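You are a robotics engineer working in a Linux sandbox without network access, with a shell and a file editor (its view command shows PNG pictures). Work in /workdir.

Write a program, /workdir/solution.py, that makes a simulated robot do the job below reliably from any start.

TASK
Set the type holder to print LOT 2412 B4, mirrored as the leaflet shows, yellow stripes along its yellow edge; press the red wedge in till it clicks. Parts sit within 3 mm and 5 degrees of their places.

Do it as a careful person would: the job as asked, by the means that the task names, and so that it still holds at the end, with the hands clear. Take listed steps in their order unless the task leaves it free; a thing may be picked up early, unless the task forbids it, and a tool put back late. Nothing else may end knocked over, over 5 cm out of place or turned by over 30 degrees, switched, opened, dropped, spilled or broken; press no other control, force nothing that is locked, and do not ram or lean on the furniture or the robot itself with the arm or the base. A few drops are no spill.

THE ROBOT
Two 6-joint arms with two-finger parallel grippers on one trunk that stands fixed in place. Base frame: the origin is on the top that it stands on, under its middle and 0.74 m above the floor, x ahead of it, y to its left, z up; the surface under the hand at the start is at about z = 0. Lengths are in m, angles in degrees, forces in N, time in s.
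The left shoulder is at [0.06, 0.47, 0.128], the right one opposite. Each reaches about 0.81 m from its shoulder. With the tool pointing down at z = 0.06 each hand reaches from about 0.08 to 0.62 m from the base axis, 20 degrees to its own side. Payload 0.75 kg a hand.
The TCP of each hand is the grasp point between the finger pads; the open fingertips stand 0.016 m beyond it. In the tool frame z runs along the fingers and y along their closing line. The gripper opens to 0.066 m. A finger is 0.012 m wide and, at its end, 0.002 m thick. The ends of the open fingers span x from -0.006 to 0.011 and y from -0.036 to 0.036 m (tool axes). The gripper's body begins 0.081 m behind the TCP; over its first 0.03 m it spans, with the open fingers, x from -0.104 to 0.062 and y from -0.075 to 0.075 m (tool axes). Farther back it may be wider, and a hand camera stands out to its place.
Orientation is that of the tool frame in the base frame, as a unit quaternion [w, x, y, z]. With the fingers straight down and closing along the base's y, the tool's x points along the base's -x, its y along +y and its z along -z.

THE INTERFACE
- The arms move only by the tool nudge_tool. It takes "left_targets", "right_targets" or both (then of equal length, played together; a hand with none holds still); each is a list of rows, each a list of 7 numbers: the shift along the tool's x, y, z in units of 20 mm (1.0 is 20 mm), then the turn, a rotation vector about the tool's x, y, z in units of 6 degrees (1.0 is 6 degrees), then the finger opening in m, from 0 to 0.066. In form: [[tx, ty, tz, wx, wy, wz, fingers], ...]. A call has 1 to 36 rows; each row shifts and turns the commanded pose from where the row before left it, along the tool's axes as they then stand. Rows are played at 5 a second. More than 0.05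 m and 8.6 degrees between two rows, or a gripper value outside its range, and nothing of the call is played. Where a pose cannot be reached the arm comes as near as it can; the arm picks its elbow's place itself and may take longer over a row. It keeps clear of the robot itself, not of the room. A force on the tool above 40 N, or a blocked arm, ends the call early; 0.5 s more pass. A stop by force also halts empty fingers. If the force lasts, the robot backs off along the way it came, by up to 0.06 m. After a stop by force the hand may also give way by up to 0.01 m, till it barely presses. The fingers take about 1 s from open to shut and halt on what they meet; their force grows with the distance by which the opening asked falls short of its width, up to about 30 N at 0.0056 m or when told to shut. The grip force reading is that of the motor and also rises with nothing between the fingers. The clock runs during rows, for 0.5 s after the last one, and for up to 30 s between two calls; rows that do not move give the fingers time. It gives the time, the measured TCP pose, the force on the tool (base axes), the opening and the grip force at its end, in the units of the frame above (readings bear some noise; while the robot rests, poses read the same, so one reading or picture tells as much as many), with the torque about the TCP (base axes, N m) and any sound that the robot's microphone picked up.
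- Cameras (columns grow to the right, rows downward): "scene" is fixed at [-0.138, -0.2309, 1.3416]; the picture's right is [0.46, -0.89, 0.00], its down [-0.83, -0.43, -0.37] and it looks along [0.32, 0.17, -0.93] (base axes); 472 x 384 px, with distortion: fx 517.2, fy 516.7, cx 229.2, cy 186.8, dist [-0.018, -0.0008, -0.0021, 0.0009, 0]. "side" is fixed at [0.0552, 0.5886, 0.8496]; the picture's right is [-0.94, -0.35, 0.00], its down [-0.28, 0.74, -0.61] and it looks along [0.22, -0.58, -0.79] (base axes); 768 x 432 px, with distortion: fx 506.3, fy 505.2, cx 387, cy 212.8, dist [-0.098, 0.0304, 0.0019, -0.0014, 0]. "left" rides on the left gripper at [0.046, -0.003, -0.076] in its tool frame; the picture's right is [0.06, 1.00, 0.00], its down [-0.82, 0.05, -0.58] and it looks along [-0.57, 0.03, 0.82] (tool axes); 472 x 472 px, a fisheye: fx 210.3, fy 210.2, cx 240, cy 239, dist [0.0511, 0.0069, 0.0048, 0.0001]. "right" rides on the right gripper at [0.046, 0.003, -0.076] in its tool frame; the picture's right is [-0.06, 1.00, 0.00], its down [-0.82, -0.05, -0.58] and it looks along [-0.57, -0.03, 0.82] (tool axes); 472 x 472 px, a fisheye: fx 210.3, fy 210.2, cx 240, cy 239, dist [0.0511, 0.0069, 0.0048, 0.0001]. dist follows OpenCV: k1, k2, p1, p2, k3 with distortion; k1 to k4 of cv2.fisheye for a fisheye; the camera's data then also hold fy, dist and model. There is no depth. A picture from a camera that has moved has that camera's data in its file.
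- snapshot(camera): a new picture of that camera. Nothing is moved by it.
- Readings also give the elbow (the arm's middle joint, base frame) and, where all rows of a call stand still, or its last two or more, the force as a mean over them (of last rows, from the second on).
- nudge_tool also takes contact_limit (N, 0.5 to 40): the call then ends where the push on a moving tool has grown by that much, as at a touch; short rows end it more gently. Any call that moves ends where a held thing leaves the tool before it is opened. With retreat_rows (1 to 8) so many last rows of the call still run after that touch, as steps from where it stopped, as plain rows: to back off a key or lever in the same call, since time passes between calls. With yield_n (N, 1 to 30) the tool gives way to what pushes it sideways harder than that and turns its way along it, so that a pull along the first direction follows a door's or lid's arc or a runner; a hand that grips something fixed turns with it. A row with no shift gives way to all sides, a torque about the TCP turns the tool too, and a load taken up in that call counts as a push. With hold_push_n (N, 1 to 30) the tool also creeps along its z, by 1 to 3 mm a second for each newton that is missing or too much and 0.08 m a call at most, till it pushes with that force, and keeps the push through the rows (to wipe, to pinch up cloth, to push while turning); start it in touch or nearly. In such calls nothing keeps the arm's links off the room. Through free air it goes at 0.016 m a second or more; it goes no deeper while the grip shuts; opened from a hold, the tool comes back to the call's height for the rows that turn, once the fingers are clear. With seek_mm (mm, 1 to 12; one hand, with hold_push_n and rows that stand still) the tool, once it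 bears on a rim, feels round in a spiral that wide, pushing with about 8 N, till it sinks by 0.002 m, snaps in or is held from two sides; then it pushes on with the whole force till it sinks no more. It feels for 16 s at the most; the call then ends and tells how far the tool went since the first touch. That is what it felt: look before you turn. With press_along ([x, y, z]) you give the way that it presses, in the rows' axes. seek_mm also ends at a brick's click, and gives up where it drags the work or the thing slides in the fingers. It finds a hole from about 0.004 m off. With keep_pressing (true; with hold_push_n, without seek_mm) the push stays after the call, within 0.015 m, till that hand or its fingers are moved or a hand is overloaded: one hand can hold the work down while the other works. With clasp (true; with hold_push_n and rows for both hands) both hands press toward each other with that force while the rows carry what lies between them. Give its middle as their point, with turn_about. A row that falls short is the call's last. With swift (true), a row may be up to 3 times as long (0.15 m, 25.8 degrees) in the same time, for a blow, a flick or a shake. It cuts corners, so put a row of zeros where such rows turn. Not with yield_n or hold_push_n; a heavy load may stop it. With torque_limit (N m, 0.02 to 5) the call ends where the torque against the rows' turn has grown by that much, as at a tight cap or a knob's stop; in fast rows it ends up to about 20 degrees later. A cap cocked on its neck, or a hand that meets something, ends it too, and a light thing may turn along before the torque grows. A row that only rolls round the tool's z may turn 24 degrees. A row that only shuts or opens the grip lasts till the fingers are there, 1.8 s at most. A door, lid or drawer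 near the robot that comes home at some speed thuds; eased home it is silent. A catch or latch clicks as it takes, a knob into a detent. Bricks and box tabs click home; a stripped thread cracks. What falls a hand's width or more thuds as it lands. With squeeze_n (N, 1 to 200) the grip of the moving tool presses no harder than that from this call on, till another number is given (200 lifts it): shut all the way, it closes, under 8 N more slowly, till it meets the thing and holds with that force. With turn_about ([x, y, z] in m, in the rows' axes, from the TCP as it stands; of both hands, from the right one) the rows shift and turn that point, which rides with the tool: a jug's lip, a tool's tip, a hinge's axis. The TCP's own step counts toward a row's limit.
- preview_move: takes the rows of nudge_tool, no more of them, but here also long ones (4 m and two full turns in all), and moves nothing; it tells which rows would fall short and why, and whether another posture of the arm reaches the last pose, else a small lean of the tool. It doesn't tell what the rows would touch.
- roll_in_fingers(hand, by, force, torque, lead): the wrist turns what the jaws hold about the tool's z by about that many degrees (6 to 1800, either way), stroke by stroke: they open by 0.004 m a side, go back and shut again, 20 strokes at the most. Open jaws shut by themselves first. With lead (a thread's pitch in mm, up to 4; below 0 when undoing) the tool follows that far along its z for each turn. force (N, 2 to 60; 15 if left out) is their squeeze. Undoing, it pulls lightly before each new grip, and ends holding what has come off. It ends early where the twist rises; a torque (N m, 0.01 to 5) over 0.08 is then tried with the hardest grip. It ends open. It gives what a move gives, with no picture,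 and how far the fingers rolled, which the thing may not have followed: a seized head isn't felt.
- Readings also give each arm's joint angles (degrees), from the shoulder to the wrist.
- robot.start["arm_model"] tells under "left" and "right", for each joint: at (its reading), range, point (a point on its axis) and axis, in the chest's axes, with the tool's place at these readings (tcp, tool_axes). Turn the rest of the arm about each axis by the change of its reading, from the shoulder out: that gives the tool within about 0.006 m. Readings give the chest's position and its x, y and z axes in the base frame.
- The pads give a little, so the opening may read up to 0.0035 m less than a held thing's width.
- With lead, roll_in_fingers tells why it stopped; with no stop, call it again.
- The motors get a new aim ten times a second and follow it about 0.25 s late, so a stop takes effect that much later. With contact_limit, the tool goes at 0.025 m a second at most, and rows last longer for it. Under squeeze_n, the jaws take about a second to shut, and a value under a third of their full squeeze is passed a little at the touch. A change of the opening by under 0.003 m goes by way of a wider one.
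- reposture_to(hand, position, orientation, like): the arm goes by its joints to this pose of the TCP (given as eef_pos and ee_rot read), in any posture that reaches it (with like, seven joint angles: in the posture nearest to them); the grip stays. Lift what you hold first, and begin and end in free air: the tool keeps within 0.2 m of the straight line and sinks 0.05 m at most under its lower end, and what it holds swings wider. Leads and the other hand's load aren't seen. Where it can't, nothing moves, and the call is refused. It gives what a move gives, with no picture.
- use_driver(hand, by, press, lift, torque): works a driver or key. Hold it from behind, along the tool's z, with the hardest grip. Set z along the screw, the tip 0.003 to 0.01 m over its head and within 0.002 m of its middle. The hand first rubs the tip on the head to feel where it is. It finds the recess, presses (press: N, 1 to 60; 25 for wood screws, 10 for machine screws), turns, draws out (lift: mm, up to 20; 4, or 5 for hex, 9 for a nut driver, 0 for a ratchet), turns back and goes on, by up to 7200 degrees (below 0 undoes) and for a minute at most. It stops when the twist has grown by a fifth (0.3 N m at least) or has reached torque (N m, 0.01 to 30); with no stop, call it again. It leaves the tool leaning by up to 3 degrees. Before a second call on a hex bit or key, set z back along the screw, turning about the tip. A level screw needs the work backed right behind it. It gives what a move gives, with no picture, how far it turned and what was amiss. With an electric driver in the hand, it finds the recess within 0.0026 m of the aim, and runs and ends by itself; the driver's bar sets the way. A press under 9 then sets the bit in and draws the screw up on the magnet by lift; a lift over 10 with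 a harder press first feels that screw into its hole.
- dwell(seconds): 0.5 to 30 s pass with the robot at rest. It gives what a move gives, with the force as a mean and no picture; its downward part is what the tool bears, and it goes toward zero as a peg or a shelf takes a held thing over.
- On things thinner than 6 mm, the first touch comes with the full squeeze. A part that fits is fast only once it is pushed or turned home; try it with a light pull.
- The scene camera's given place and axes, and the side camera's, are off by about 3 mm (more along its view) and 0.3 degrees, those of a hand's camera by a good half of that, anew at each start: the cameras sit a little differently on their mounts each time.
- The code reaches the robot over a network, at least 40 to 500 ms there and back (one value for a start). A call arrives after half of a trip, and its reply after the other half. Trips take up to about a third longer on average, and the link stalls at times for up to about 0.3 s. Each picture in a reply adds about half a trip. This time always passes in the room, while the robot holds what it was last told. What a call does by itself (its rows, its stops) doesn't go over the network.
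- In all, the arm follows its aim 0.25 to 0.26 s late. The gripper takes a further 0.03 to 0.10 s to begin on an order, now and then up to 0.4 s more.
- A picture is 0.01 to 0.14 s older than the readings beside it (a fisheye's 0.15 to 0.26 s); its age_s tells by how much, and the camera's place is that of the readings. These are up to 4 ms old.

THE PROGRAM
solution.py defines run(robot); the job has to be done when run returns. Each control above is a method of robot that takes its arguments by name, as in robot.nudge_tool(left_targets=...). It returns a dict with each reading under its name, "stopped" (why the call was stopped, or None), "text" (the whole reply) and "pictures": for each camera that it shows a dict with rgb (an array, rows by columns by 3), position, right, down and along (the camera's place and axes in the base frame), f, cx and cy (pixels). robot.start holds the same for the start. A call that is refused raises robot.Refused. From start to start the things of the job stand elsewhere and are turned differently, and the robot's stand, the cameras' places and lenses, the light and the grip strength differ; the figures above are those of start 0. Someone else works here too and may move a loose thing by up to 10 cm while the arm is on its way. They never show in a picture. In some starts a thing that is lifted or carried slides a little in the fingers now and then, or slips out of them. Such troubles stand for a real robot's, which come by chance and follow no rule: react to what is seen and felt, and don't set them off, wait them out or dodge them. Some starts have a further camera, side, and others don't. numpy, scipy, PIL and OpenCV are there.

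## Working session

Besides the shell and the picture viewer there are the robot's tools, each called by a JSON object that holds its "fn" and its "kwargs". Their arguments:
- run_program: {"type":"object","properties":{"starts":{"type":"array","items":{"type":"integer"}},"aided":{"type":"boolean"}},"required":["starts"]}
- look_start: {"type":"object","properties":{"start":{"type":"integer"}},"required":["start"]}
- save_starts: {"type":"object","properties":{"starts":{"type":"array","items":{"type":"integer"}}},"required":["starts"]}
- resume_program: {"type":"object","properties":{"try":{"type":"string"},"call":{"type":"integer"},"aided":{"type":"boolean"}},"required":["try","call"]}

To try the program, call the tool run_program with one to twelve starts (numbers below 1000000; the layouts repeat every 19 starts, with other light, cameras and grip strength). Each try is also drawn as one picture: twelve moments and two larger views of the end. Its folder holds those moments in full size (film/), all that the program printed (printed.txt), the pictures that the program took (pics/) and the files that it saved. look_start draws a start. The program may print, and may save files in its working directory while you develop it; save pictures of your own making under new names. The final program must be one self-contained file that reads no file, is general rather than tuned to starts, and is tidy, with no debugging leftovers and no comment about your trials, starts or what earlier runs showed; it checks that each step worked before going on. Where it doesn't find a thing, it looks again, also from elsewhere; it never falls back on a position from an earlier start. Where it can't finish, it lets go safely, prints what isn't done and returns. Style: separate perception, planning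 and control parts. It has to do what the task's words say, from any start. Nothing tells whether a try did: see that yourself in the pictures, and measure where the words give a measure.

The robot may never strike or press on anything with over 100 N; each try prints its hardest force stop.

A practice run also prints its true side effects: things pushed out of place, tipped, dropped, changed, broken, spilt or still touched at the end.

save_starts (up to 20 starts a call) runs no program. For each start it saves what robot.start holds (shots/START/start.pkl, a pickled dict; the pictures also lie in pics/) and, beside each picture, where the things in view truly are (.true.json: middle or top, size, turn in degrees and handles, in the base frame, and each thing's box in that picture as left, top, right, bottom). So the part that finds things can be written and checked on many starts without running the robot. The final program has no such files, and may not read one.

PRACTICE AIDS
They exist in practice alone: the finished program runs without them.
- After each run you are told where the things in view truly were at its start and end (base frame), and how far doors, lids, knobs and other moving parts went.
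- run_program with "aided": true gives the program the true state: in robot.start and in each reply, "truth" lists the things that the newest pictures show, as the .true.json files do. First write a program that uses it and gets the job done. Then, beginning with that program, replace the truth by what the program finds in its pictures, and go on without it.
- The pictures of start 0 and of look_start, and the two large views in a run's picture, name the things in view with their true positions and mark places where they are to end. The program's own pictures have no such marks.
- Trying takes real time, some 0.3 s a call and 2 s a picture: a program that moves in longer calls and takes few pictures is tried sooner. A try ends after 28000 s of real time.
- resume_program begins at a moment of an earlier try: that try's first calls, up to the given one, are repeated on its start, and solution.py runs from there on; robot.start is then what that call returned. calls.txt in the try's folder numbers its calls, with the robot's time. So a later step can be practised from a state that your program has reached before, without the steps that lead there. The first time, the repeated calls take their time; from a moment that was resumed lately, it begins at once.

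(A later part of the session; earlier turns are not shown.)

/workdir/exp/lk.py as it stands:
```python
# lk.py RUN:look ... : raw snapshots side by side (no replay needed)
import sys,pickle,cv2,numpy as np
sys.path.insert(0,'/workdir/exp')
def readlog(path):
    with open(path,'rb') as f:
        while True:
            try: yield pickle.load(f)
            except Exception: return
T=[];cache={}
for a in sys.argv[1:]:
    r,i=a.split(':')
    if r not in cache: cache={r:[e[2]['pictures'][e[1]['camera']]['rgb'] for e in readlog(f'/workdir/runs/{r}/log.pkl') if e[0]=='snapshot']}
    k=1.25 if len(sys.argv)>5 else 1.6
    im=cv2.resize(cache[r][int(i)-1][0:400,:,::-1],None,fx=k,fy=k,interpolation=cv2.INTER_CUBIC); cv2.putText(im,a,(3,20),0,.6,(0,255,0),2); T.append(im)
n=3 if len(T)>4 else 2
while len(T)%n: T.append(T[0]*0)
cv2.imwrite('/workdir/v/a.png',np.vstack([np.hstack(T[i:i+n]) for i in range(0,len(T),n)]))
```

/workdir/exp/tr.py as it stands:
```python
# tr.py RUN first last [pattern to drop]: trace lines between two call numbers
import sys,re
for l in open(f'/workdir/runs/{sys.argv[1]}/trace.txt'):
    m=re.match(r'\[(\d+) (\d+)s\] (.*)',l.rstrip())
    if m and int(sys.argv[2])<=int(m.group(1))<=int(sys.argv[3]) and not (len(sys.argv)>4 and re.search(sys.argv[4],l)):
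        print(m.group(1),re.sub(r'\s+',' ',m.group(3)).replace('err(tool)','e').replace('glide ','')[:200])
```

{"fn": "run_program", "kwargs": {"starts": [77,78,81,83,84,89,90,93,94,80,91,82], "aided": true}}

```text
start 77: the program ran to its end; ended at 893 s after 450 calls; force stops 0; side effects: none; picture: runs/021_start77/film.png
truly, at the start (base frame, m): type holder middle [0.346, 0.077, 0.011], turned 98.0 degrees; letter l type middle [0.38, -0.178, 0.011], turned 156.0 degrees; letter o type middle [0.245, 0.494, 0.011], turned -166.0 degrees; letter t type middle [0.407, 0.384, 0.011], turned -139.0 degrees; brass space middle [0.208, 0.155, 0.009], turned -88.0 degrees; figure two type middle [0.128, -0.023, 0.011], turned -101.0 degrees; figure four type middle [0.338, -0.383, 0.011], turned 121.0 degrees; figure one type middle [0.05, 0.241, 0.011], turned 138.0 degrees; figure two type middle [0.011, -0.09, 0.011], turned -131.0 degrees; brass space middle [0.283, 0.244, 0.014], turned 70.0 degrees; letter b type middle [0.17, 0.047, 0.011], turned -13.0 degrees; figure four type middle [0.41, -0.07, 0.011], turned 73.0 degrees; lock wedge middle [0.046, -0.278, 0.013], turned 67.0 degrees; figure three type middle [0.231, -0.135, 0.016], turned -90.0 degrees; figure eight type middle [0.239, 0.25, 0.016], turned -93.0 degrees; type case middle [0.262, -0.195, 0.005], turned -90.0 degrees
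truly, at the end (base frame, m): type holder middle [0.346, 0.077, 0.011], turned 98.0 degrees; letter l type middle [0.371, 0.164, 0.025], turned 98.0 degrees; letter o type middle [0.373, 0.148, 0.025], turned 98.0 degrees; letter t type middle [0.376, 0.133, 0.025], turned 98.0 degrees; brass space middle [0.377, 0.12, 0.023], turned -82.0 degrees; figure two type middle [0.379, 0.107, 0.025], turned 98.0 degrees; figure four type middle [0.393, 0.018, 0.025], turned 98.0 degrees; figure one type middle [0.384, 0.075, 0.025], turned 98.0 degrees; figure two type middle [0.387, 0.059, 0.025], turned 98.0 degrees; brass space middle [0.389, 0.047, 0.023], turned -82.0 degrees; letter b type middle [0.391, 0.034, 0.025], turned 98.0 degrees; figure four type middle [0.382, 0.091, 0.025], turned 98.0 degrees; lock wedge middle [0.395, 0.001, 0.027], turned -82.0 degrees; type case middle [0.273, 0.309, 0.005], turned -93.0 degrees; figure seven type middle [0.303, 0.287, 0.016], turned -93.0 degrees; figure eight type middle [0.239, 0.25, 0.016], turned -93.0 degrees
[450] Done: the row is set and the wedge has clicked.
[450] end real 1474s cpu 155s pics 104

start 78: the program ran to its end; ended at 1028 s after 537 calls; force stops 0; side effects: none; picture: runs/021_start78/film.png
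truly, at the start (base frame, m): type holder middle [0.256, -0.063, 0.011], turned -6.0 degrees; letter l type middle [0.257, -0.172, 0.011], turned 68.0 degrees; letter o type middle [0.175, 0.206, 0.011], turned -5.0 degrees; letter t type middle [0.112, -0.035, 0.011], turned -82.0 degrees; brass space middle [0.109, 0.29, 0.009], turned -169.0 degrees; figure two type middle [0.305, -0.47, 0.011], turned -93.0 degrees; figure four type middle [0.324, -0.265, 0.016], turned 161.0 degrees; figure one type middle [0.315, 0.049, 0.011], turned 148.0 degrees; figure two type middle [0.429, -0.299, 0.011], turned -108.0 degrees; brass space middle [0.202, 0.119, 0.009], turned -129.0 degrees; letter b type middle [0.477, 0.233, 0.011], turned -34.0 degrees; figure four type middle [0.079, -0.228, 0.011], turned -75.0 degrees; lock wedge middle [0.419, -0.159, 0.013], turned -68.0 degrees; figure eight type middle [0.281, 0.105, 0.016], turned -90.0 degrees; figure seven type middle [0.343, 0.145, 0.016], turned -90.0 degrees; type case middle [0.312, 0.165, 0.005], turned -90.0 degrees
truly, at the end (base frame, m): type holder middle [0.256, -0.063, 0.011], turned -6.0 degrees; letter l type middle [0.334, -0.109, 0.025], turned -6.0 degrees; letter o type middle [0.318, -0.107, 0.025], turned -6.0 degrees; letter t type middle [0.303, -0.105, 0.025], turned -6.0 degrees; brass space middle [0.29, -0.104, 0.023], turned 174.0 degrees; figure two type middle [0.277, -0.102, 0.025], turned -6.0 degrees; figure four type middle [0.261, -0.101, 0.025], turned -6.0 degrees; figure one type middle [0.245, -0.099, 0.025], turned -6.0 degrees; figure two type middle [0.229, -0.097, 0.025], turned -6.0 degrees; brass space middle [0.216, -0.096, 0.023], turned -6.0 degrees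; letter b type middle [0.203, -0.094, 0.025], turned -6.0 degrees; figure four type middle [0.187, -0.093, 0.025], turned -6.0 degrees; lock wedge middle [0.17, -0.091, 0.027], turned 173.0 degrees; figure five type middle [0.27, -0.354, 0.016], turned -94.0 degrees; type case middle [0.302, -0.336, 0.005], turned -94.0 degrees; figure three type middle [0.276, -0.274, 0.016], turned -94.0 degrees
[348] Trying again: the piece has left the fingers
[537] Done: the row is set and the wedge has clicked.
[537] end real 1568s cpu 165s pics 114

start 81: the program ran to its end; ended at 834 s after 491 calls; force stops 0; side effects: none; picture: runs/021_start81/film.png
truly, at the start (base frame, m): type holder middle [0.33, 0.008, 0.011], turned -177.0 degrees; letter l type middle [0.087, -0.114, 0.011], turned -138.0 degrees; letter o type middle [0.305, 0.104, 0.011], turned 82.0 degrees; letter t type middle [0.201, 0.316, 0.008], turned 38.0 degrees; brass space middle [0.107, 0.212, 0.009], turned 60.0 degrees; figure two type middle [0.397, -0.277, 0.016], turned 179.0 degrees; figure four type middle [0.386, -0.437, 0.011], turned 166.0 degrees; figure one type middle [0.447, 0.223, 0.011], turned -39.0 degrees; figure two type middle [0.323, -0.358, 0.011], turned -133.0 degrees; brass space middle [0.196, 0.105, 0.009], turned 21.0 degrees; letter b type middle [0.134, 0.06, 0.011], turned 12.0 degrees; figure four type middle [0.401, -0.361, 0.011], turned 145.0 degrees; lock wedge middle [0.134, -0.306, 0.013], turned -175.0 degrees; figure five type middle [0.327, -0.224, 0.016], turned -93.0 degrees; type case middle [0.359, -0.205, 0.005], turned -93.0 degrees; figure three type middle [0.331, -0.144, 0.016], turned -93.0 degrees
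truly, at the end (base frame, m): type holder middle [0.33, 0.008, 0.011], turned -177.0 degrees; letter l type middle [0.245, 0.041, 0.025], turned -177.0 degrees; letter o type middle [0.261, 0.042, 0.025], turned -177.0 degrees; letter t type middle [0.277, 0.042, 0.025], turned -177.0 degrees; brass space middle [0.29, 0.043, 0.023], turned -177.0 degrees; figure two type middle [0.351, 0.046, 0.025], turned -177.0 degrees; figure four type middle [0.393, 0.049, 0.025], turned -177.0 degrees; figure one type middle [0.335, 0.045, 0.025], turned -177.0 degrees; figure two type middle [0.303, 0.044, 0.025], turned -177.0 degrees; brass space middle [0.364, 0.047, 0.023], turned -177.0 degrees; letter b type middle [0.377, 0.047, 0.025], turned -177.0 degrees; figure four type middle [0.319, 0.045, 0.025], turned -177.0 degrees; lock wedge middle [0.41, 0.049, 0.027], turned -177.0 degrees; type case middle [0.312, 0.265, 0.005], turned -90.0 degrees; figure seven type middle [0.343, 0.245, 0.016], turned -90.0 degrees; figure five type middle [0.327, -0.224, 0.016], turned -93.0 degrees
[491] Done: the row is set and the wedge has clicked.
[491] end real 1449s cpu 158s pics 111

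start 83: the program ran to its end; ended at 875 s after 458 calls; force stops 0; side effects: none; picture: runs/021_start83/film.png
truly, at the start (base frame, m): type holder middle [0.335, -0.021, 0.011], turned -93.0 degrees; letter l type middle [0.279, -0.327, 0.016], turned 99.0 degrees; letter o type middle [0.192, 0.214, 0.011], turned 130.0 degrees; letter t type middle [0.301, 0.421, 0.011], turned -121.0 degrees; brass space middle [0.205, -0.038, 0.009], turned -146.0 degrees; figure two type middle [0.399, -0.273, 0.008], turned -7.0 degrees; figure four type middle [0.191, -0.425, 0.011], turned 121.0 degrees; figure one type middle [0.159, 0.115, 0.011], turned -67.0 degrees; figure two type middle [0.541, -0.298, 0.011], turned -74.0 degrees; brass space middle [0.462, 0.329, 0.009], turned 92.0 degrees; letter b type middle [0.132, 0.311, 0.011], turned -62.0 degrees; figure four type middle [0.446, 0.029, 0.011], turned -142.0 degrees; lock wedge middle [0.43, -0.108, 0.013], turned 170.0 degrees; figure three type middle [0.262, -0.193, 0.016], turned -86.0 degrees; type case middle [0.297, -0.251, 0.005], turned -86.0 degrees; figure five type middle [0.267, -0.273, 0.016], turned -86.0 degrees
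truly, at the end (base frame, m): type holder middle [0.335, -0.021, 0.011], turned -93.0 degrees; letter l type middle [0.293, -0.102, 0.025], turned -93.0 degrees; letter o type middle [0.294, -0.086, 0.025], turned -93.0 degrees; letter t type middle [0.294, -0.07, 0.025], turned -93.0 degrees; brass space middle [0.295, -0.057, 0.023], turned 87.0 degrees; figure two type middle [0.298, 0.004, 0.025], turned -93.0 degrees; figure four type middle [0.297, -0.028, 0.025], turned -93.0 degrees; figure one type middle [0.298, -0.012, 0.025], turned -93.0 degrees; figure two type middle [0.296, -0.044, 0.025], turned -93.0 degrees; brass space middle [0.299, 0.016, 0.023], turned 87.0 degrees; letter b type middle [0.299, 0.03, 0.025], turned -93.0 degrees; figure four type middle [0.301, 0.045, 0.025], turned -93.0 degrees; lock wedge middle [0.301, 0.063, 0.027], turned -93.0 degrees; figure five type middle [0.267, -0.273, 0.016], turned -86.0 degrees; type case middle [0.312, 0.265, 0.005], turned -90.0 degrees; figure seven type middle [0.343, 0.245, 0.016], turned -90.0 degrees
[458] Done: the row is set and the wedge has clicked.
[458] end real 1470s cpu 170s pics 113

start 84: the program ran to its end; ended at 746 s after 429 calls; force stops 0; side effects: none; picture: runs/021_start84/film.png
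truly, at the start (base frame, m): type holder middle [0.335, -0.09, 0.011], turned -90.0 degrees; letter l type middle [0.459, -0.462, 0.011], turned -160.0 degrees; letter o type middle [0.164, 0.31, 0.011], turned 61.0 degrees; letter t type middle [0.428, 0.044, 0.011], turned -116.0 degrees; brass space middle [0.239, -0.027, 0.009], turned -69.0 degrees; figure two type middle [0.168, -0.006, 0.011], turned 45.0 degrees; figure four type middle [0.203, -0.1, 0.011], turned -5.0 degrees; figure one type middle [0.529, 0.193, 0.011], turned 38.0 degrees; figure two type middle [0.135, -0.28, 0.011], turned 54.0 degrees; brass space middle [0.147, 0.057, 0.009], turned -16.0 degrees; letter b type middle [0.134, 0.144, 0.011], turned 98.0 degrees; figure four type middle [0.432, -0.086, 0.011], turned -44.0 degrees; lock wedge middle [0.206, -0.161, 0.013], turned -134.0 degrees; figure eight type middle [0.281, 0.105, 0.016], turned -90.0 degrees; figure seven type middle [0.343, 0.145, 0.016], turned -90.0 degrees; type case middle [0.312, 0.165, 0.005], turned -90.0 degrees
truly, at the end (base frame, m): type holder middle [0.335, -0.09, 0.011], turned -90.0 degrees; letter l type middle [0.297, -0.173, 0.025], turned -90.0 degrees; letter o type middle [0.297, -0.157, 0.025], turned -90.0 degrees; letter t type middle [0.297, -0.141, 0.025], turned -90.0 degrees; brass space middle [0.297, -0.054, 0.023], turned -90.0 degrees; figure two type middle [0.297, -0.115, 0.025], turned -90.0 degrees; figure four type middle [0.297, -0.099, 0.025], turned -90.0 degrees; figure one type middle [0.297, -0.083, 0.025], turned -90.0 degrees; figure two type middle [0.297, -0.067, 0.025], turned -90.0 degrees; brass space middle [0.297, -0.128, 0.023], turned 90.0 degrees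; letter b type middle [0.297, -0.041, 0.025], turned -90.0 degrees; figure four type middle [0.297, -0.025, 0.025], turned -90.0 degrees; lock wedge middle [0.297, -0.007, 0.027], turned 90.0 degrees; figure five type middle [0.281, -0.365, 0.016], turned -90.0 degrees; type case middle [0.312, -0.345, 0.005], turned -90.0 degrees; figure three type middle [0.281, -0.285, 0.016], turned -90.0 degrees
[429] Done: the row is set and the wedge has clicked.
[429] end real 1343s cpu 146s pics 97

start 89: the program ran to its end; ended at 1037 s after 683 calls; force stops 0; side effects: none; picture: runs/021_start89/film.png
truly, at the start (base frame, m): type holder middle [0.188, -0.054, 0.011], turned 173.0 degrees; letter l type middle [0.445, -0.231, 0.008], turned -174.0 degrees; letter o type middle [0.192, 0.084, 0.011], turned 173.0 degrees; letter t type middle [0.19, 0.13, 0.011], turned -116.0 degrees; brass space middle [0.434, -0.129, 0.009], turned 7.0 degrees; figure two type middle [0.23, -0.519, 0.011], turned 103.0 degrees; figure four type middle [0.376, -0.157, 0.011], turned 155.0 degrees; figure one type middle [0.314, 0.329, 0.011], turned 110.0 degrees; figure two type middle [0.379, -0.377, 0.016], turned -130.0 degrees; brass space middle [0.196, 0.212, 0.009], turned 174.0 degrees; letter b type middle [0.433, 0.143, 0.011], turned 107.0 degrees; figure four type middle [0.36, -0.09, 0.011], turned 153.0 degrees; lock wedge middle [0.187, -0.309, 0.013], turned -50.0 degrees; figure seven type middle [0.343, 0.145, 0.016], turned -90.0 degrees; figure eight type middle [0.281, 0.105, 0.016], turned -90.0 degrees; type case middle [0.312, 0.165, 0.005], turned -90.0 degrees
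truly, at the end (base frame, m): type holder middle [0.188, -0.054, 0.011], turned 174.0 degrees; letter l type middle [0.11, -0.008, 0.025], turned 174.0 degrees; letter o type middle [0.126, -0.01, 0.025], turned 174.0 degrees; letter t type middle [0.142, -0.012, 0.025], turned 174.0 degrees; brass space middle [0.228, -0.021, 0.023], turned 174.0 degrees; figure two type middle [0.216, -0.02, 0.025], turned 174.0 degrees; figure four type middle [0.257, -0.024, 0.025], turned 174.0 degrees; figure one type middle [0.2, -0.018, 0.025], turned 174.0 degrees; figure two type middle [0.168, -0.014, 0.025], turned 174.0 degrees; brass space middle [0.155, -0.013, 0.023], turned -6.0 degrees; letter b type middle [0.241, -0.023, 0.025], turned 174.0 degrees; figure four type middle [0.184, -0.016, 0.025], turned 174.0 degrees; lock wedge middle [0.275, -0.026, 0.027], turned -7.0 degrees; figure five type middle [0.313, -0.319, 0.016], turned -90.0 degrees; type case middle [0.344, -0.299, 0.005], turned -90.0 degrees; figure three type middle [0.313, -0.239, 0.016], turned -90.0 degrees
[176] Trying again: the fingers do not get round the piece
[279] Setting 'L' anew
[683] Done: the row is set and the wedge has clicked.
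[683] end real 1606s cpu 193s pics 136

start 90: the program ran to its end; ended at 1083 s after 549 calls; force stops 0; side effects: none; picture: runs/021_start90/film.png
truly, at the start (base frame, m): type holder middle [0.334, 0.01, 0.011], turned -90.0 degrees; letter l type middle [0.184, -0.052, 0.011], turned -22.0 degrees; letter o type middle [0.418, 0.162, 0.008], turned -155.0 degrees; letter t type middle [0.088, 0.141, 0.011], turned 4.0 degrees; brass space middle [0.231, 0.062, 0.009], turned -142.0 degrees; figure two type middle [0.422, -0.172, 0.011], turned -65.0 degrees; figure four type middle [0.16, -0.347, 0.011], turned 92.0 degrees; figure one type middle [0.095, 0.068, 0.011], turned 84.0 degrees; figure two type middle [0.201, -0.124, 0.011], turned -2.0 degrees; brass space middle [0.17, 0.02, 0.009], turned -119.0 degrees; letter b type middle [0.241, 0.422, 0.011], turned 91.0 degrees; figure four type middle [0.357, -0.19, 0.016], turned -54.0 degrees; lock wedge middle [0.432, -0.032, 0.013], turned -177.0 degrees; figure eight type middle [0.281, 0.205, 0.016], turned -90.0 degrees; figure seven type middle [0.343, 0.245, 0.016], turned -90.0 degrees; figure three type middle [0.281, -0.185, 0.016], turned -90.0 degrees
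truly, at the end (base frame, m): type holder middle [0.335, 0.01, 0.011], turned -90.0 degrees; letter l type middle [0.297, -0.073, 0.025], turned -90.0 degrees; letter o type middle [0.297, -0.057, 0.025], turned -90.0 degrees; letter t type middle [0.297, -0.041, 0.025], turned -90.0 degrees; brass space middle [0.297, 0.046, 0.023], turned 90.0 degrees; figure two type middle [0.297, 0.033, 0.025], turned -90.0 degrees; figure four type middle [0.297, 0.075, 0.025], turned -90.0 degrees; figure one type middle [0.297, 0.017, 0.025], turned -90.0 degrees; figure two type middle [0.297, -0.015, 0.025], turned -90.0 degrees; brass space middle [0.297, -0.028, 0.023], turned 90.0 degrees; letter b type middle [0.297, 0.059, 0.025], turned -90.0 degrees; figure four type middle [0.297, 0.001, 0.025], turned -90.0 degrees; lock wedge middle [0.297, 0.093, 0.027], turned -90.0 degrees; figure five type middle [0.281, -0.265, 0.016], turned -90.0 degrees; type case middle [0.312, 0.265, 0.005], turned -90.0 degrees; figure seven type middle [0.343, 0.245, 0.016], turned -90.0 degrees
[549] Done: the row is set and the wedge has clicked.
[549] end real 1572s cpu 185s pics 113

start 93: the program ran to its end; ended at 812 s after 434 calls; force stops 0; side effects: none; picture: runs/021_start93/film.png
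truly, at the start (base frame, m): type holder middle [0.226, 0.002, 0.011], turned -87.0 degrees; letter l type middle [0.329, -0.091, 0.011], turned 54.0 degrees; letter o type middle [0.259, 0.423, 0.011], turned -119.0 degrees; letter t type middle [0.032, 0.126, 0.011], turned 77.0 degrees; brass space middle [0.347, 0.169, 0.009], turned -169.0 degrees; figure two type middle [0.26, -0.258, 0.016], turned 31.0 degrees; figure four type middle [0.329, 0.048, 0.011], turned -14.0 degrees; figure one type middle [0.363, 0.096, 0.011], turned 6.0 degrees; figure two type middle [0.092, -0.343, 0.011], turned -176.0 degrees; brass space middle [0.099, -0.02, 0.009], turned 107.0 degrees; letter b type middle [0.065, 0.181, 0.011], turned 148.0 degrees; figure four type middle [0.426, -0.308, 0.011], turned -140.0 degrees; lock wedge middle [0.347, -0.199, 0.013], turned -45.0 degrees; leaflet middle [0.5, 0.026, 0.133], turned -88.0 degrees; figure seven type middle [0.243, 0.245, 0.016], turned -90.0 degrees; figure eight type middle [0.181, 0.205, 0.016], turned -90.0 degrees
truly, at the end (base frame, m): type holder middle [0.226, 0.002, 0.011], turned -87.0 degrees; letter l type middle [0.194, -0.083, 0.025], turned -87.0 degrees; letter o type middle [0.192, -0.067, 0.025], turned -87.0 degrees; letter t type middle [0.192, -0.051, 0.025], turned -87.0 degrees; brass space middle [0.187, 0.036, 0.023], turned 93.0 degrees; figure two type middle [0.19, -0.025, 0.025], turned -87.0 degrees; figure four type middle [0.186, 0.065, 0.025], turned -87.0 degrees; figure one type middle [0.189, 0.007, 0.025], turned -87.0 degrees; figure two type middle [0.188, 0.023, 0.025], turned -87.0 degrees; brass space middle [0.191, -0.038, 0.023], turned 93.0 degrees; letter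 b type middle [0.186, 0.049, 0.025], turned -87.0 degrees; figure four type middle [0.189, -0.009, 0.025], turned -87.0 degrees; lock wedge middle [0.185, 0.082, 0.027], turned 93.0 degrees; desk calendar middle [0.547, -0.43, 0.065], turned -105.0 degrees; pen pot middle [0.557, 0.43, 0.049], turned -90.0 degrees; figure seven type middle [0.243, 0.245, 0.016], turned -90.0 degrees
[11] Trying again: no free way there
[434] Done: the row is set and the wedge has clicked.
[434] end real 1377s cpu 163s pics 101

start 94: the program ran to its end; ended at 812 s after 437 calls; force stops 0; side effects: none; picture: runs/021_start94/film.png
truly, at the start (base frame, m): type holder middle [0.311, 0.022, 0.011], turned -95.0 degrees; letter l type middle [0.113, -0.076, 0.011], turned 97.0 degrees; letter o type middle [0.163, 0.192, 0.011], turned 116.0 degrees; letter t type middle [0.498, 0.286, 0.011], turned 100.0 degrees; brass space middle [0.211, -0.003, 0.009], turned 12.0 degrees; figure two type middle [0.145, 0.03, 0.011], turned 90.0 degrees; figure four type middle [0.41, -0.365, 0.011], turned -170.0 degrees; figure one type middle [0.488, 0.235, 0.011], turned 152.0 degrees; figure two type middle [0.112, -0.311, 0.011], turned 79.0 degrees; brass space middle [0.088, 0.117, 0.009], turned 60.0 degrees; letter b type middle [0.082, 0.354, 0.011], turned 69.0 degrees; figure four type middle [0.28, -0.115, 0.011], turned -105.0 degrees; lock wedge middle [0.084, -0.136, 0.013], turned 126.0 degrees; type case middle [0.262, -0.245, 0.005], turned -90.0 degrees; figure three type middle [0.231, -0.185, 0.016], turned -90.0 degrees; leaflet middle [0.534, -0.079, 0.133], turned -93.0 degrees
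truly, at the end (base frame, m): type holder middle [0.311, 0.021, 0.011], turned -95.0 degrees; letter l type middle [0.266, -0.058, 0.025], turned -95.0 degrees; letter o type middle [0.268, -0.042, 0.025], turned -95.0 degrees; letter t type middle [0.269, -0.026, 0.025], turned -95.0 degrees; brass space middle [0.27, -0.013, 0.023], turned -95.0 degrees; figure two type middle [0.271, 0.0, 0.025], turned -95.0 degrees; figure four type middle [0.279, 0.089, 0.025], turned -95.0 degrees; figure one type middle [0.274, 0.032, 0.025], turned -95.0 degrees; figure two type middle [0.275, 0.048, 0.025], turned -95.0 degrees; brass space middle [0.276, 0.061, 0.023], turned 85.0 degrees; letter b type middle [0.277, 0.074, 0.025], turned -95.0 degrees; figure four type middle [0.273, 0.016, 0.025], turned -95.0 degrees; lock wedge middle [0.28, 0.107, 0.027], turned 85.0 degrees; figure five type middle [0.231, -0.265, 0.016], turned -90.0 degrees; type case middle [0.257, 0.251, 0.005], turned -89.0 degrees; figure seven type middle [0.289, 0.232, 0.016], turned -89.0 degrees
[299] Trying again: the left arm did not get there (out of reach)
[437] Done: the row is set and the wedge has clicked.
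[437] end real 1386s cpu 158s pics 102

start 80: the program ran to its end; ended at 782 s after 399 calls; force stops 0; side effects: none; picture: runs/021_start80/film.png
truly, at the start (base frame, m): type holder middle [0.327, 0.011, 0.011], turned -90.0 degrees; letter l type middle [0.317, -0.417, 0.011], turned 166.0 degrees; letter o type middle [0.432, 0.298, 0.011], turned 148.0 degrees; letter t type middle [0.215, 0.114, 0.011], turned -115.0 degrees; brass space middle [0.143, 0.004, 0.009], turned -85.0 degrees; figure two type middle [0.187, 0.041, 0.011], turned -84.0 degrees; figure four type middle [0.415, -0.125, 0.011], turned -144.0 degrees; figure one type middle [0.22, 0.408, 0.011], turned 30.0 degrees; figure two type middle [0.44, -0.335, 0.011], turned 78.0 degrees; brass space middle [0.418, 0.148, 0.009], turned 94.0 degrees; letter b type middle [0.431, 0.071, 0.011], turned -77.0 degrees; figure four type middle [0.463, -0.196, 0.011], turned 162.0 degrees; lock wedge middle [0.199, -0.353, 0.013], turned -152.0 degrees; figure eight type middle [0.281, 0.205, 0.016], turned -90.0 degrees; figure three type middle [0.281, -0.185, 0.016], turned -90.0 degrees; figure seven type middle [0.343, 0.245, 0.016], turned -90.0 degrees
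truly, at the end (base frame, m): type holder middle [0.327, 0.011, 0.011], turned -90.0 degrees; letter l type middle [0.289, -0.072, 0.025], turned -90.0 degrees; letter o type middle [0.289, -0.056, 0.025], turned -90.0 degrees; letter t type middle [0.289, -0.04, 0.025], turned -90.0 degrees; brass space middle [0.289, 0.047, 0.023], turned 90.0 degrees; figure two type middle [0.289, -0.014, 0.025], turned -90.0 degrees; figure four type middle [0.289, 0.076, 0.025], turned -90.0 degrees; figure one type middle [0.289, 0.018, 0.025], turned -90.0 degrees; figure two type middle [0.289, 0.034, 0.025], turned -90.0 degrees; brass space middle [0.289, -0.027, 0.023], turned -90.0 degrees; letter b type middle [0.289, 0.06, 0.025], turned -90.0 degrees; figure four type middle [0.289, 0.002, 0.025], turned -90.0 degrees; lock wedge middle [0.289, 0.094, 0.027], turned -90.0 degrees; type case middle [0.312, 0.265, 0.005], turned -90.0 degrees; figure five type middle [0.281, -0.265, 0.016], turned -90.0 degrees; figure seven type middle [0.343, 0.245, 0.016], turned -90.0 degrees
[399] Done: the row is set and the wedge has clicked.
[399] end real 1341s cpu 139s pics 96

start 91: the program ran to its end; ended at 1510 s after 1262 calls; force stops 0; side effects: none; picture: runs/021_start91/film.png
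truly, at the start (base frame, m): type holder middle [0.335, -0.09, 0.011], turned -90.0 degrees; letter l type middle [0.202, -0.106, 0.011], turned 14.0 degrees; letter o type middle [0.367, 0.102, 0.016], turned 26.0 degrees; letter t type middle [0.124, 0.305, 0.011], turned 113.0 degrees; brass space middle [0.325, 0.313, 0.009], turned 128.0 degrees; figure two type middle [0.46, -0.231, 0.011], turned 104.0 degrees; figure four type middle [0.499, -0.42, 0.011], turned 128.0 degrees; figure one type middle [0.237, -0.004, 0.011], turned -150.0 degrees; figure two type middle [0.431, -0.127, 0.011], turned -62.0 degrees; brass space middle [0.512, 0.165, 0.009], turned 109.0 degrees; letter b type middle [0.435, 0.141, 0.011], turned -169.0 degrees; figure four type middle [0.436, -0.024, 0.011], turned -73.0 degrees; lock wedge middle [0.197, -0.426, 0.013], turned -153.0 degrees; figure eight type middle [0.281, 0.105, 0.016], turned -90.0 degrees; figure seven type middle [0.343, 0.145, 0.016], turned -90.0 degrees; type case middle [0.312, 0.165, 0.005], turned -90.0 degrees
truly, at the end (base frame, m): type holder middle [0.335, -0.09, 0.011], turned -90.0 degrees; letter l type middle [0.297, -0.173, 0.025], turned -90.0 degrees; letter o type middle [0.297, -0.157, 0.025], turned -90.0 degrees; letter t type middle [0.297, -0.141, 0.025], turned -90.0 degrees; brass space middle [0.297, -0.128, 0.023], turned -90.0 degrees; figure two type middle [0.297, -0.067, 0.025], turned -90.0 degrees; figure four type middle [0.297, -0.099, 0.025], turned -90.0 degrees; figure one type middle [0.297, -0.083, 0.025], turned -90.0 degrees; figure two type middle [0.297, -0.115, 0.025], turned -90.0 degrees; brass space middle [0.297, -0.054, 0.023], turned 90.0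 degrees; letter b type middle [0.297, -0.041, 0.025], turned -90.0 degrees; figure four type middle [0.297, -0.025, 0.025], turned -90.0 degrees; lock wedge middle [0.297, -0.008, 0.027], turned -90.0 degrees; figure eight type middle [0.281, 0.105, 0.016], turned -90.0 degrees; figure seven type middle [0.343, 0.145, 0.016], turned -90.0 degrees; type case middle [0.312, 0.165, 0.005], turned -90.0 degrees
[106] Trying again: the piece has left the fingers
[128] Trying again: no way to move 'T'
[1262] STOP maxpics
[1262] end real 2241s cpu 317s pics 200

start 82: the program ran to its end; ended at 790 s after 487 calls; force stops 0; side effects: none; picture: runs/021_start82/film.png
truly, at the start (base frame, m): type holder middle [0.318, -0.057, 0.011], turned -103.0 degrees; letter l type middle [0.194, -0.412, 0.011], turned -23.0 degrees; letter o type middle [0.137, 0.027, 0.011], turned 103.0 degrees; letter t type middle [0.401, 0.359, 0.011], turned 114.0 degrees; brass space middle [0.418, 0.315, 0.009], turned -144.0 degrees; figure two type middle [0.136, -0.05, 0.011], turned 37.0 degrees; figure four type middle [0.183, -0.094, 0.011], turned -158.0 degrees; figure one type middle [0.119, 0.325, 0.011], turned -174.0 degrees; figure two type middle [0.369, -0.209, 0.011], turned -161.0 degrees; brass space middle [0.121, 0.117, 0.009], turned 140.0 degrees; letter b type middle [0.412, 0.13, 0.011], turned -72.0 degrees; figure four type middle [0.159, -0.324, 0.011], turned -176.0 degrees; lock wedge middle [0.278, -0.373, 0.018], turned -47.0 degrees; leaflet middle [0.546, -0.145, 0.133], turned -98.0 degrees; type case middle [0.262, -0.295, 0.005], turned -90.0 degrees; figure three type middle [0.231, -0.235, 0.016], turned -90.0 degrees
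truly, at the end (base frame, m): type holder middle [0.318, -0.057, 0.011], turned -103.0 degrees; letter l type middle [0.263, -0.129, 0.025], turned -103.0 degrees; letter o type middle [0.267, -0.113, 0.025], turned -103.0 degrees; letter t type middle [0.27, -0.098, 0.025], turned -103.0 degrees; brass space middle [0.291, -0.013, 0.023], turned 76.0 degrees; figure two type middle [0.276, -0.073, 0.025], turned -103.0 degrees; figure four type middle [0.28, -0.057, 0.025], turned -103.0 degrees; figure one type middle [0.284, -0.041, 0.025], turned -104.0 degrees; figure two type middle [0.288, -0.026, 0.025], turned -104.0 degrees; brass space middle [0.273, -0.085, 0.023], turned -103.0 degrees; letter b type middle [0.293, 0.0, 0.025], turned -104.0 degrees; figure four type middle [0.297, 0.015, 0.025], turned -104.0 degrees; lock wedge middle [0.301, 0.032, 0.027], turned 76.0 degrees; figure five type middle [0.231, -0.315, 0.016], turned -90.0 degrees; type case middle [0.262, -0.295, 0.005], turned -90.0 degrees; desk calendar middle [0.597, -0.48, 0.065], turned -105.0 degrees
[487] Done: the row is set and the wedge has clicked.
[487] end real 1393s cpu 145s pics 101
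```

```bash
cd /workdir; python3 exp/sm.py 021 | cut -c1-1800
```

```text
021_start77 survey 15[] (0) 32:LR0>put (4) 51:LL0 (6) 77:OL0 (6) 104:TL0 (6) 129:spaceL0 (6) 168:2L0 (7) 199:4R0>put (4) 217:4L0 (6) 244:1L0 Hmiss#61 (3) 252:1L0 (6) 288:2R24>put (4) 309:2L0 (6) 335:spaceL0 (6) 363:BL0 (6) 390:4R12 (7) 420:wedgeR12 snap <450 Done: the row is set and the wedge has clicked.> <450 end real 1474s cpu 155s pics 104> Fmax 14 [[-0.6, 0.4, 1.3], [-0.8, 0.4, 1.2], [-1.4, -0.2, 0.9]] 

021_start78 survey 19[] (0) 40:LR0 (6) 69:OL0>put (4) 89:OR0 (7) 132:TR12 (6) 158:spaceL0>put (4) 178:spaceR0 (6) 203:2R0 (6) 227:4R0 (6) 255:1L0>put (4) 278:1R0 (6) 307:2R0 (6) 339:spaceR12 <348 TEXT stopped in row 8 (right hand): the held thing left the tool; the > <348 Trying again: the piece has left the fingers> (5) 360:space:sideL34>put SLIDE#88[-0.8 0.1 -1.6]68/22 (4) 388:spaceR24 SLIDE#92[0.3 0.2 -3.3]1/1 (6) 424:BL24 (6) 467:4R0 (7) 507:wedgeR0 snap <537 Done: the row is set and the wedge has clicked.> <537 end real 1568s cpu 165s pics 114> Fmax 18 [[-0.8, 0.5, 1.2], [-0.5, 0.1, 0.8], [-2.4, -0.5, 0.2]] 

021_start80 survey 17[] (0) 36:LR0 (6) 60:OL0>put (4) 83:OR0 (6) 110:TL0 (6) 136:spaceL0 (6) 161:2R0 (7) 190:4R0 (6) 218:1L0 (6) 248:2R0 (6) 275:spaceL0 (6) 304:BL12 (7) 331:4R12 (7) 363:wedgeR12 snap <399 Done: the row is set and the wedge has clicked.> <399 end real 1341s cpu 139s pics 96> Fmax 15 [[-0.2, 0.4, 1.3], [0.7, 1.0, 1.5], [-1.4, -0.4, 0.6]] 

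021_start81 survey 21['T'] (0) 44:LR0 (6) 70:OL0 (7) 100:None:sideL34>put (4) 117:TL0 (6) 141:spaceL0 (6) 168:2R12 (1) 172:2R12 (6) 199:4R12 (6) 225:1L0 stray[-23.2 12.5] stray[-23.2 7.4] (8) 255:2R24 (6) 281:spaceL0 (6) 308:BL0 stray[-67.2 10.8] (7) 346:4R0>put (4) 366:4L0 (7) 437:wedgeR0>put (4) 461:wedgeL0 snap <491 Done: the row is set and the wedge has clicked.> <491 end real 1449s cpu 158s pics 111> Fmax 14 [[-0.8, -0.1, 0.6], [-0.4, 0.2, 1.0], [-1.4, 0.2, 1.0]] 

021_start82 survey 19[] (0) 58:LR24>put (4) 78:LR0 (7) 106:OR0 (6) 132:TL24 (6) 161:spaceL12 (6) 189:2R0 (6) 219:4R0 (6) 296:1L0>put (4) 316:1R0 (6) 341:2R12 (6) 366:spaceL0 (6) 396:BL0 (6) 424:4R0 (7) 455:wedgeR0 snap <487 Done: the row is set and the wedge has clicked.> <487 end real 1393s cpu 145s pics 101> Fmax 15 [[-0.0, 0.8, 1.5], [-0.5, 0.2, 0.8], [-1.7, 0.3, 1.6]] 

021_start83 survey 23['2'] (0) 48:LR0 (6) 75:OL12 (6) 100:TL12 (6) 126:spaceR0 (6) 155:2R34>put (4) 174:2R0 (6) 211:4R12>put (4) 231:4L0 (7) 262:1L0 (7) 294:None:sideR34>put (3) 304:None:sideR34>put (4) 323:2R0 (6) 349:spaceL0 (6) 374:BL0 (6) 399:4R24 (7) 428:wedgeR12 snap <458 Done: the row is set and the wedge has clicked.> <458 end real 1470s cpu 170s pics 113> Fmax 17 [[-1.5, -0.4, 0.3], [0.5, 1.0, 1.6], [-2.3, -0.7, 0.4]] 

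021_start84 survey 18[] (0) 38:LR12 (6) 90:OL0>put (4) 114:OR0 (6) 142:TR24 (6) 166:spaceR0 (6) 194:2R0 (7) 227:4R0 (6) 256:1L24>put (1) 260:1L12 (6) 290:2R0 (6) 318:spaceR0 (6) 344:BL0 (6) 370:4R0 (7) 400:wedgeR0 snap <429 Done: the row is set and the wedge has clicked.> <429 end real 1343s cpu 146s pics 97> Fmax 14 [[-0.7, 0.3, 1.4], [0.6, 1.3, 1.7], [-1.1, 0.0, 1.2]] 

021_start89 survey 22['L'] (1) 67:None:sideR12>put (4) 98:None:sideR12>put (5) 132:None:sideR12>put (5) 162:None:sideL34>put <176 Trying again: the fingers do not get round the piece> (4) 185:None:sideL45>put (4) 210:LL0 stray[62.6 12.4] stray[62.6 11.5] 240:take_out [62.6 11.5] 268:took True row:X row:X row:X <279 Setting 'L' anew> stray[83.0 13.0] (17) 295:LL0 (6) 327:OL0 (6) 361:TL0 (6) 393:spaceL0 (6) 431:2R0 (6) 473:4R0 (6) 502:1L0 (6) 536:2R12 (6) 568:spaceR12 (6) 596:BL0 stray[-66.7 10.1] (7) 627:4R0 (7) 654:wedgeR0 snap <683 Done: the row is set and the wedge has clicked.> <683 end real 1606s cpu 193s pics 136> Fmax 18 [[-0.7, 0.3, 1.0], [-1.0, -0.4, 0.7], [-1.2, -0.1, 1.2]] 

021_start90 survey 23['O'] (0) 50:LR0 (7) 146:None:sideL0>put (5) 168:None:sideR34>put (3) 185:None:sideR34>put (4) 204:OR0 (6) 229:TL0 (6) 257:spaceL0 (6) 282:2R0 (6) 311:4R0 (6) 360:1L12>put (4) 382:1L0 (6) 408:2R0 (6) 435:spaceL0 (6) 460:BL0 (6) 487:4R12 (7) 520:wedgeR24 snap <549 Done: the row is set and the wedge has clicked.> <549 end real 1572s cpu 185s pics 113> Fmax 14 [[-0.4, 0.4, 1.1], [-0.1, 0.9, 1.4], [-0.9, 0.0, 1.0]] 

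021_start91 Hmiss#3 Hmiss#4 survey 20[] (0) 42:LR0 (6) 67:OR24 (7) 95:TL24 <106 TEXT stopped in row 9 (left hand): the held thing left the tool; the c> <106 Trying again: the piece has left the fingers> <128 Trying again: no way to move 'T'> (56) 227:None:downL34>put (6) 296:None:endL0>put (2) 355:None:endL0>put (3) 418:None:endL0>put (4) 430:None:sideL34>put (2) 491:None:endL0>put (3) 554:None:endL0>put (4) 619:None:endL0>put (2) 678:None:endL0>put (2) 739:None:endL0>put (3) 802:None:endL0>put (2) 863:None:endL0>put (2) 924:None:endL0>put (4) 936:None:endL34>put (5) 956:TL24 (7) 984:spaceL24 (6) 1015:2R0 (7) 1045:4R0 (6) 1070:1R0 (6) 1100:2R12>put (4) 1117:2R0 (6) 1142:spaceL12 (6) 1171:BL0 (6) 1197:4L24 (7) 1229:wedgeR0 snap <1262 STOP maxpics> <1262 end real 2241s cpu 317s pics 200> Fmax 18 [[-0.9, 0.2, 0.9], [0.6, 1.2, 1.8], [-1.5, 0.1, 1.5]] 

021_start93 <11 Trying again: no free way there> survey 16[] (0) 34:LR12 (7) 62:OL0 (6) 88:TL0 (6) 125:spaceL12>put (5) 150:spaceR0 (6) 184:2R0 (6) 210:4R0 (6) 234:1L12 (2) 241:1L0 (6) 274:2R12>put Hmiss#69 (4) 298:2R0 (6) 323:spaceL12 (6) 349:BL0 (6) 375:4L12 (7) 403:wedgeR12 snap <434 Done: the row is set and the wedge has clicked.> <434 end real 1377s cpu 163s pics 101> Fmax 10 [[-0.7, -0.0, 0.6], [-0.4, 0.2, 0.8], [-2.0, -1.0, 0.4]] 

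021_start94 Hmiss#13 survey 17[] (0) 39:LR24 (7) 67:OL0 (6) 98:TL0 (6) 124:spaceL0 (6) 153:2L0 (6) 179:4R0 (6) 206:1L0 (6) 233:2R12 (6) 259:spaceL0 (6) 293:BL20>put <299 TEXT None ["left hand out of reach, approached as far as the arm can: > <299 Trying again: the left arm did not get there (out of reach)> (1) 308:BL34>put (4) 329:BL0 (7) 357:4R24>put (5) 379:4L0 (7) 407:wedgeR24 snap <437 Done: the row is set and the wedge has clicked.> <437 end real 1386s cpu 158s pics 102> Fmax 14 [[-1.1, 0.3, 1.2], [0.2, 1.1, 1.5], [-1.6, -0.6, 0.9]] 
```

```bash
cd /workdir; python3 exp/tr.py 021_start89 44 296 "glide (rise|approach|put_down|pick|touch)" | cut -c1-210
```

```text
44 look#21 search r [218 -544 161] d=1.4/0.41 2
46 look#22 search r [42 -294 157] d=1.0/0.20 wedge H[191.9 -18.2 0.0 173.4]
46 surveyed 7(343,144,3) T(190,129,-1) 8(280,104,4) B(433,142,-0) O(191,83,-1) 4(359,-91,-0) 4(376,-158,-0) 1(313,329,-0) space(196,210,-1) space(433,-131,-1) 5(312,-320,4) 2(378,-378,4) 3(312,-240,4) we
46 == advance 0 [] real 310s cpu 46s
48 look#23 view r [389 -232 80] d=0.7/0.21 4,4,5,2,3,None:side
67 pick None:side [443.4 -232.5 -1.1 3.3] right lean 12 swing 0 open 42 cost 7.8 -> [360.0 0.0 0.0 90.0] tilt 0
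70 look#24 as_pla r [435 -232 42] d=0.9/0.27 space,3,None:side
74 forget None:side [444.7 -232.6 -1.6 2.3]
74 look#25 as_pla r [439 -233 18] d=0.9/0.26 space
74 == advance 0 [] real 369s cpu 50s
77 look#26 search r [440 -193 160] d=0.8/0.22 4,space,3,None:side
79 look#27 view r [389 -208 79] d=0.6/0.22 4,space,3,None:side
98 pick None:side [443.6 -232.6 -0.7 3.9] right lean 12 swing 0 open 42 cost 7.6 -> [360.0 0.0 0.0 90.0] tilt 0
101 look#28 as_pla r [437 -233 44] d=0.8/0.24 space,3,None:side
105 forget None:side [444.2 -232.9 -0.8 3.9]
105 look#29 as_pla r [438 -235 17] d=0.8/0.24 space
105 == advance 0 [] real 432s cpu 56s
109 look#30 search r [442 -286 160] d=0.8/0.23 4,5,2,3,None:side
111 look#31 view r [429 -290 78] d=0.9/0.21 4,space,5,None:side
113 look#32 view r [396 -232 80] d=0.6/0.19 4,4,5,2,3,None:side
132 pick None:side [444.1 -232.6 -1.0 4.1] right lean 12 swing 0 open 42 cost 7.8 -> [360.0 0.0 0.0 90.0] tilt 0
135 look#33 as_pla r [438 -234 44] d=0.8/0.22 space,3,None:side
139 look#34 as_pla r [438 -232 18] d=0.8/0.21 space,None:side
140  fingers 0 -> 26.9
140 forget None:side [444.1 -232.5 -0.7 4.1]
143 look#35 put_do r [360 -5 84] d=0.6/0.19 8,O,4,4,3 H[192.6 -18.0 0.0 173.5] load seat[2.4 0.2 19.3] p13 inH[-164.3 -38.0 66.0 -83.1]
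150  fingers 37 -> 36.8
152 look#36 put_do r [360 -3 80] d=0.6/0.18 8,O,4,4,None:side H[192.2 -18.0 0.0 173.4]
152 == advance 0 [] real 553s cpu 67s
154 look#37 view r [375 -56 79] d=0.6/0.18 4,None:side
162 pick None:side [360.9 1.7 -0.6 90.0] left lean 34 swing 0 open 42 cost 8.0 -> [356.4 -6.3 9.5 -120.0] tilt 68
166 look#38 as_pla l [362 4 45] d=0.7/0.21 None:side H[192.1 -18.2 0.0 173.5]
170 look#39 as_pla l [360 7 19] d=0.7/0.21 None:side
173 look#40 as_pla l [361 5 23] d=0.7/0.21 None:side
176 look#41 as_pla l [359 8 22] d=0.7/0.21 None:side
176 PRINT Trying again: the fingers do not get round the piece
177 == advance 0 [] real 606s cpu 73s
185 pick None:side [360.9 2.2 -0.5 90.1] left lean 45 swing 0 open 42 cost 6.9 -> [356.2 -6.6 10.0 -120.0] tilt 79
188 look#42 as_pla l [363 8 47] d=0.7/0.21 None:side H[190.7 -19.2 -0.0 173.0]
192 look#43 as_pla l [361 8 21] d=0.7/0.21 None:side
193  fingers 0 -> 26.9
193 forget None:side [361.1 2.1 -0.1 89.6]
196 look#44 put_do l [365 11 88] d=0.6/0.19 O,4,4,space H[191.9 -17.8 -0.0 173.4] load seat[10.4 0.7 18.6] p-45 inH[-160.7 -31.4 78.8 65.2]
200  fingers 37 -> 36.8
202 look#45 put_do l [367 9 80] d=0.6/0.17 O,4,4,space,L H[191.8 -17.8 -0.0 173.4]
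202 == advance 0 [] real 666s cpu 79s
210 pick L [364.0 4.5 2.1 -120.3] left lean 0 swing 0 open 42 cost 0.1 -> slot
213 look#46 as_pla l [365 6 52] d=0.5/0.17 B,4,L H[191.8 -17.9 -0.0 173.5]
217 look#47 as_pla l [365 6 27] d=0.5/0.17 L
218  fingers 0 -> 26.9
218 forget L [363.2 3.6 0.8 -120.5]
222 look#48 look_a l [118 -9 84] d=0.6/0.18 H[191.3 -17.7 0.0 173.4] load seat[3.2 0.5 24.9] p0 inH[77.2 -0.6 59.6 -0.0] err[0.3 -0.7 0.6] tilt 1/1
223  insert z=68.9 e [-1.0 -1.1 -1.6 -0.2 -0.3 0.3] F [0.1 -0.5 0.4] w 26.9
224  insert z=60.9 e [0.2 0.5 0.1 0.3 0.0 -0.2] F [-1.0 -1.2 0.8] w 26.9
225  insert z=53.9 e [-1.0 1.6 2.3 -0.2 0.0 -0.2] F [-1.1 2.2 -1.0] w 26.9
226 look#49 look_a l [117 -8 52] d=0.5/0.17 4 H[191.4 -17.8 0.0 173.4] load seat[3.3 0.4 24.5] p1 inH[78.5 -1.5 27.6 -0.1] err[1.3 -0.6 1.6] tilt 0/0
227  enter_channel z=47.9 e [0.0 0.3 -3.0 0.1 -0.2 0.1] F [0.1 0.0 1.6] w 26.9
228  lower z=41.4 e [-0.2 -0.6 0.6 -0.1 0.5 0.2] F [0.5 0.7 1.4] w 26.9
229  enter_channel z=39.2 e [-0.7 0.3 -0.5 -0.1 0.3 -0.3] F [-1.0 2.9 1.7] w 26.9
230  lower z=39.2 e [-5.0 -0.2 -0.4 0.0 0.1 -0.2] F [2.5 -2.7 1.5] w 26.9
231 look#50 look_a l [117 -10 40] d=0.5/0.16 4 H[191.7 -17.7 0.0 173.4] load seat[3.4 0.6 25.0] p1 inH[78.8 0.3 15.3 -0.3] err[0.8 -0.9 1.3] tilt 0/1
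233  fingers 37 -> 36.5
234 == advance 1 [-3.6] real 742s cpu 84s
235 look#51 check_ l [113 -13 82] d=0.5/0.16 H[191.4 -17.8 0.0 173.4]
235  row + [-4.6]
238 look#52 view r [245 -18 117] d=0.5/0.16 T,O,4,space H[191.8 -17.9 0.0 173.3]
238  stray [62.6 12.4]
240 look#53 view r [176 -10 96] d=0.5/0.16 T,O,4,space H[191.8 -17.9 0.0 173.3]
240  stray [62.6 11.5]
240 take_out [62.6 11.5]
246 look#54 take_o l [135 -12 66] d=0.5/0.15 4 H[191.6 -17.9 0.0 173.4]
247  take_out z=54.5 e [-0.4 0.3 -0.1 0.1 -0.1 0.3] F [0.2 -0.6 1.1] w 43.8
248  take_out z=46.5 e [0.1 -0.2 0.8 0.1 -0.0 0.3] F [1.1 -0.7 1.2] w 43.8
249  take_out z=40.0 e [0.1 -0.6 0.3 0.1 -0.0 0.2] F [1.0 -0.3 1.4] w 43.8
251  fingers 0 -> 25.3
256 look#55 put_do l [119 97 88] d=0.5/0.17 T,8,O H[191.6 -18.2 0.0 173.4] load seat[3.7 -1.0 29.7] p-0 inH[86.5 -109.8 58.1 -83.6]
266  fingers 35 -> 35.2
268 look#56 put_do l [120 96 86] d=0.5/0.16 T,8,O,L H[191.6 -18.0 0.0 173.6]
268 took True
269 look#57 check_ l [121 96 86] d=0.5/0.16 T,8,O,L H[191.8 -17.9 0.0 173.6]
269  row ? [-4.6]
272 look#58 view r [126 -14 101] d=0.5/0.16 T,8,O,L H[191.4 -18.1 0.0 173.3]
272  row X [-4.6]
275 look#59 view l [128 55 75] d=0.5/0.16 T,O,space,L H[191.7 -18.0 0.0 173.7]
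275  row X [-4.6]
279 look#60 view r [127 -71 76] d=0.5/0.16 T,8,O,L H[191.6 -18.2 0.0 173.4]
279  row X [-4.6]
279 PRINT Setting 'L' anew
282 look#61 view r [233 -17 118] d=0.4/0.15 T,O,4,space H[191.8 -18.2 0.0 173.5]
282  stray [83.0 13.0]
285 look#62 view l [152 28 85] d=0.5/0.15 L H[191.8 -18.2 0.0 173.5]
295 pick L [120.4 114.3 -0.3 89.5] left lean 0 swing 0 open 42 cost 0.0 -> slot
```

```bash
cd /workdir; python3 exp/lk.py 021_start89:25 021_start89:29 021_start89:51 021_start89:52 021_start89:53 021_start89:61
```

```text
(no output)
```

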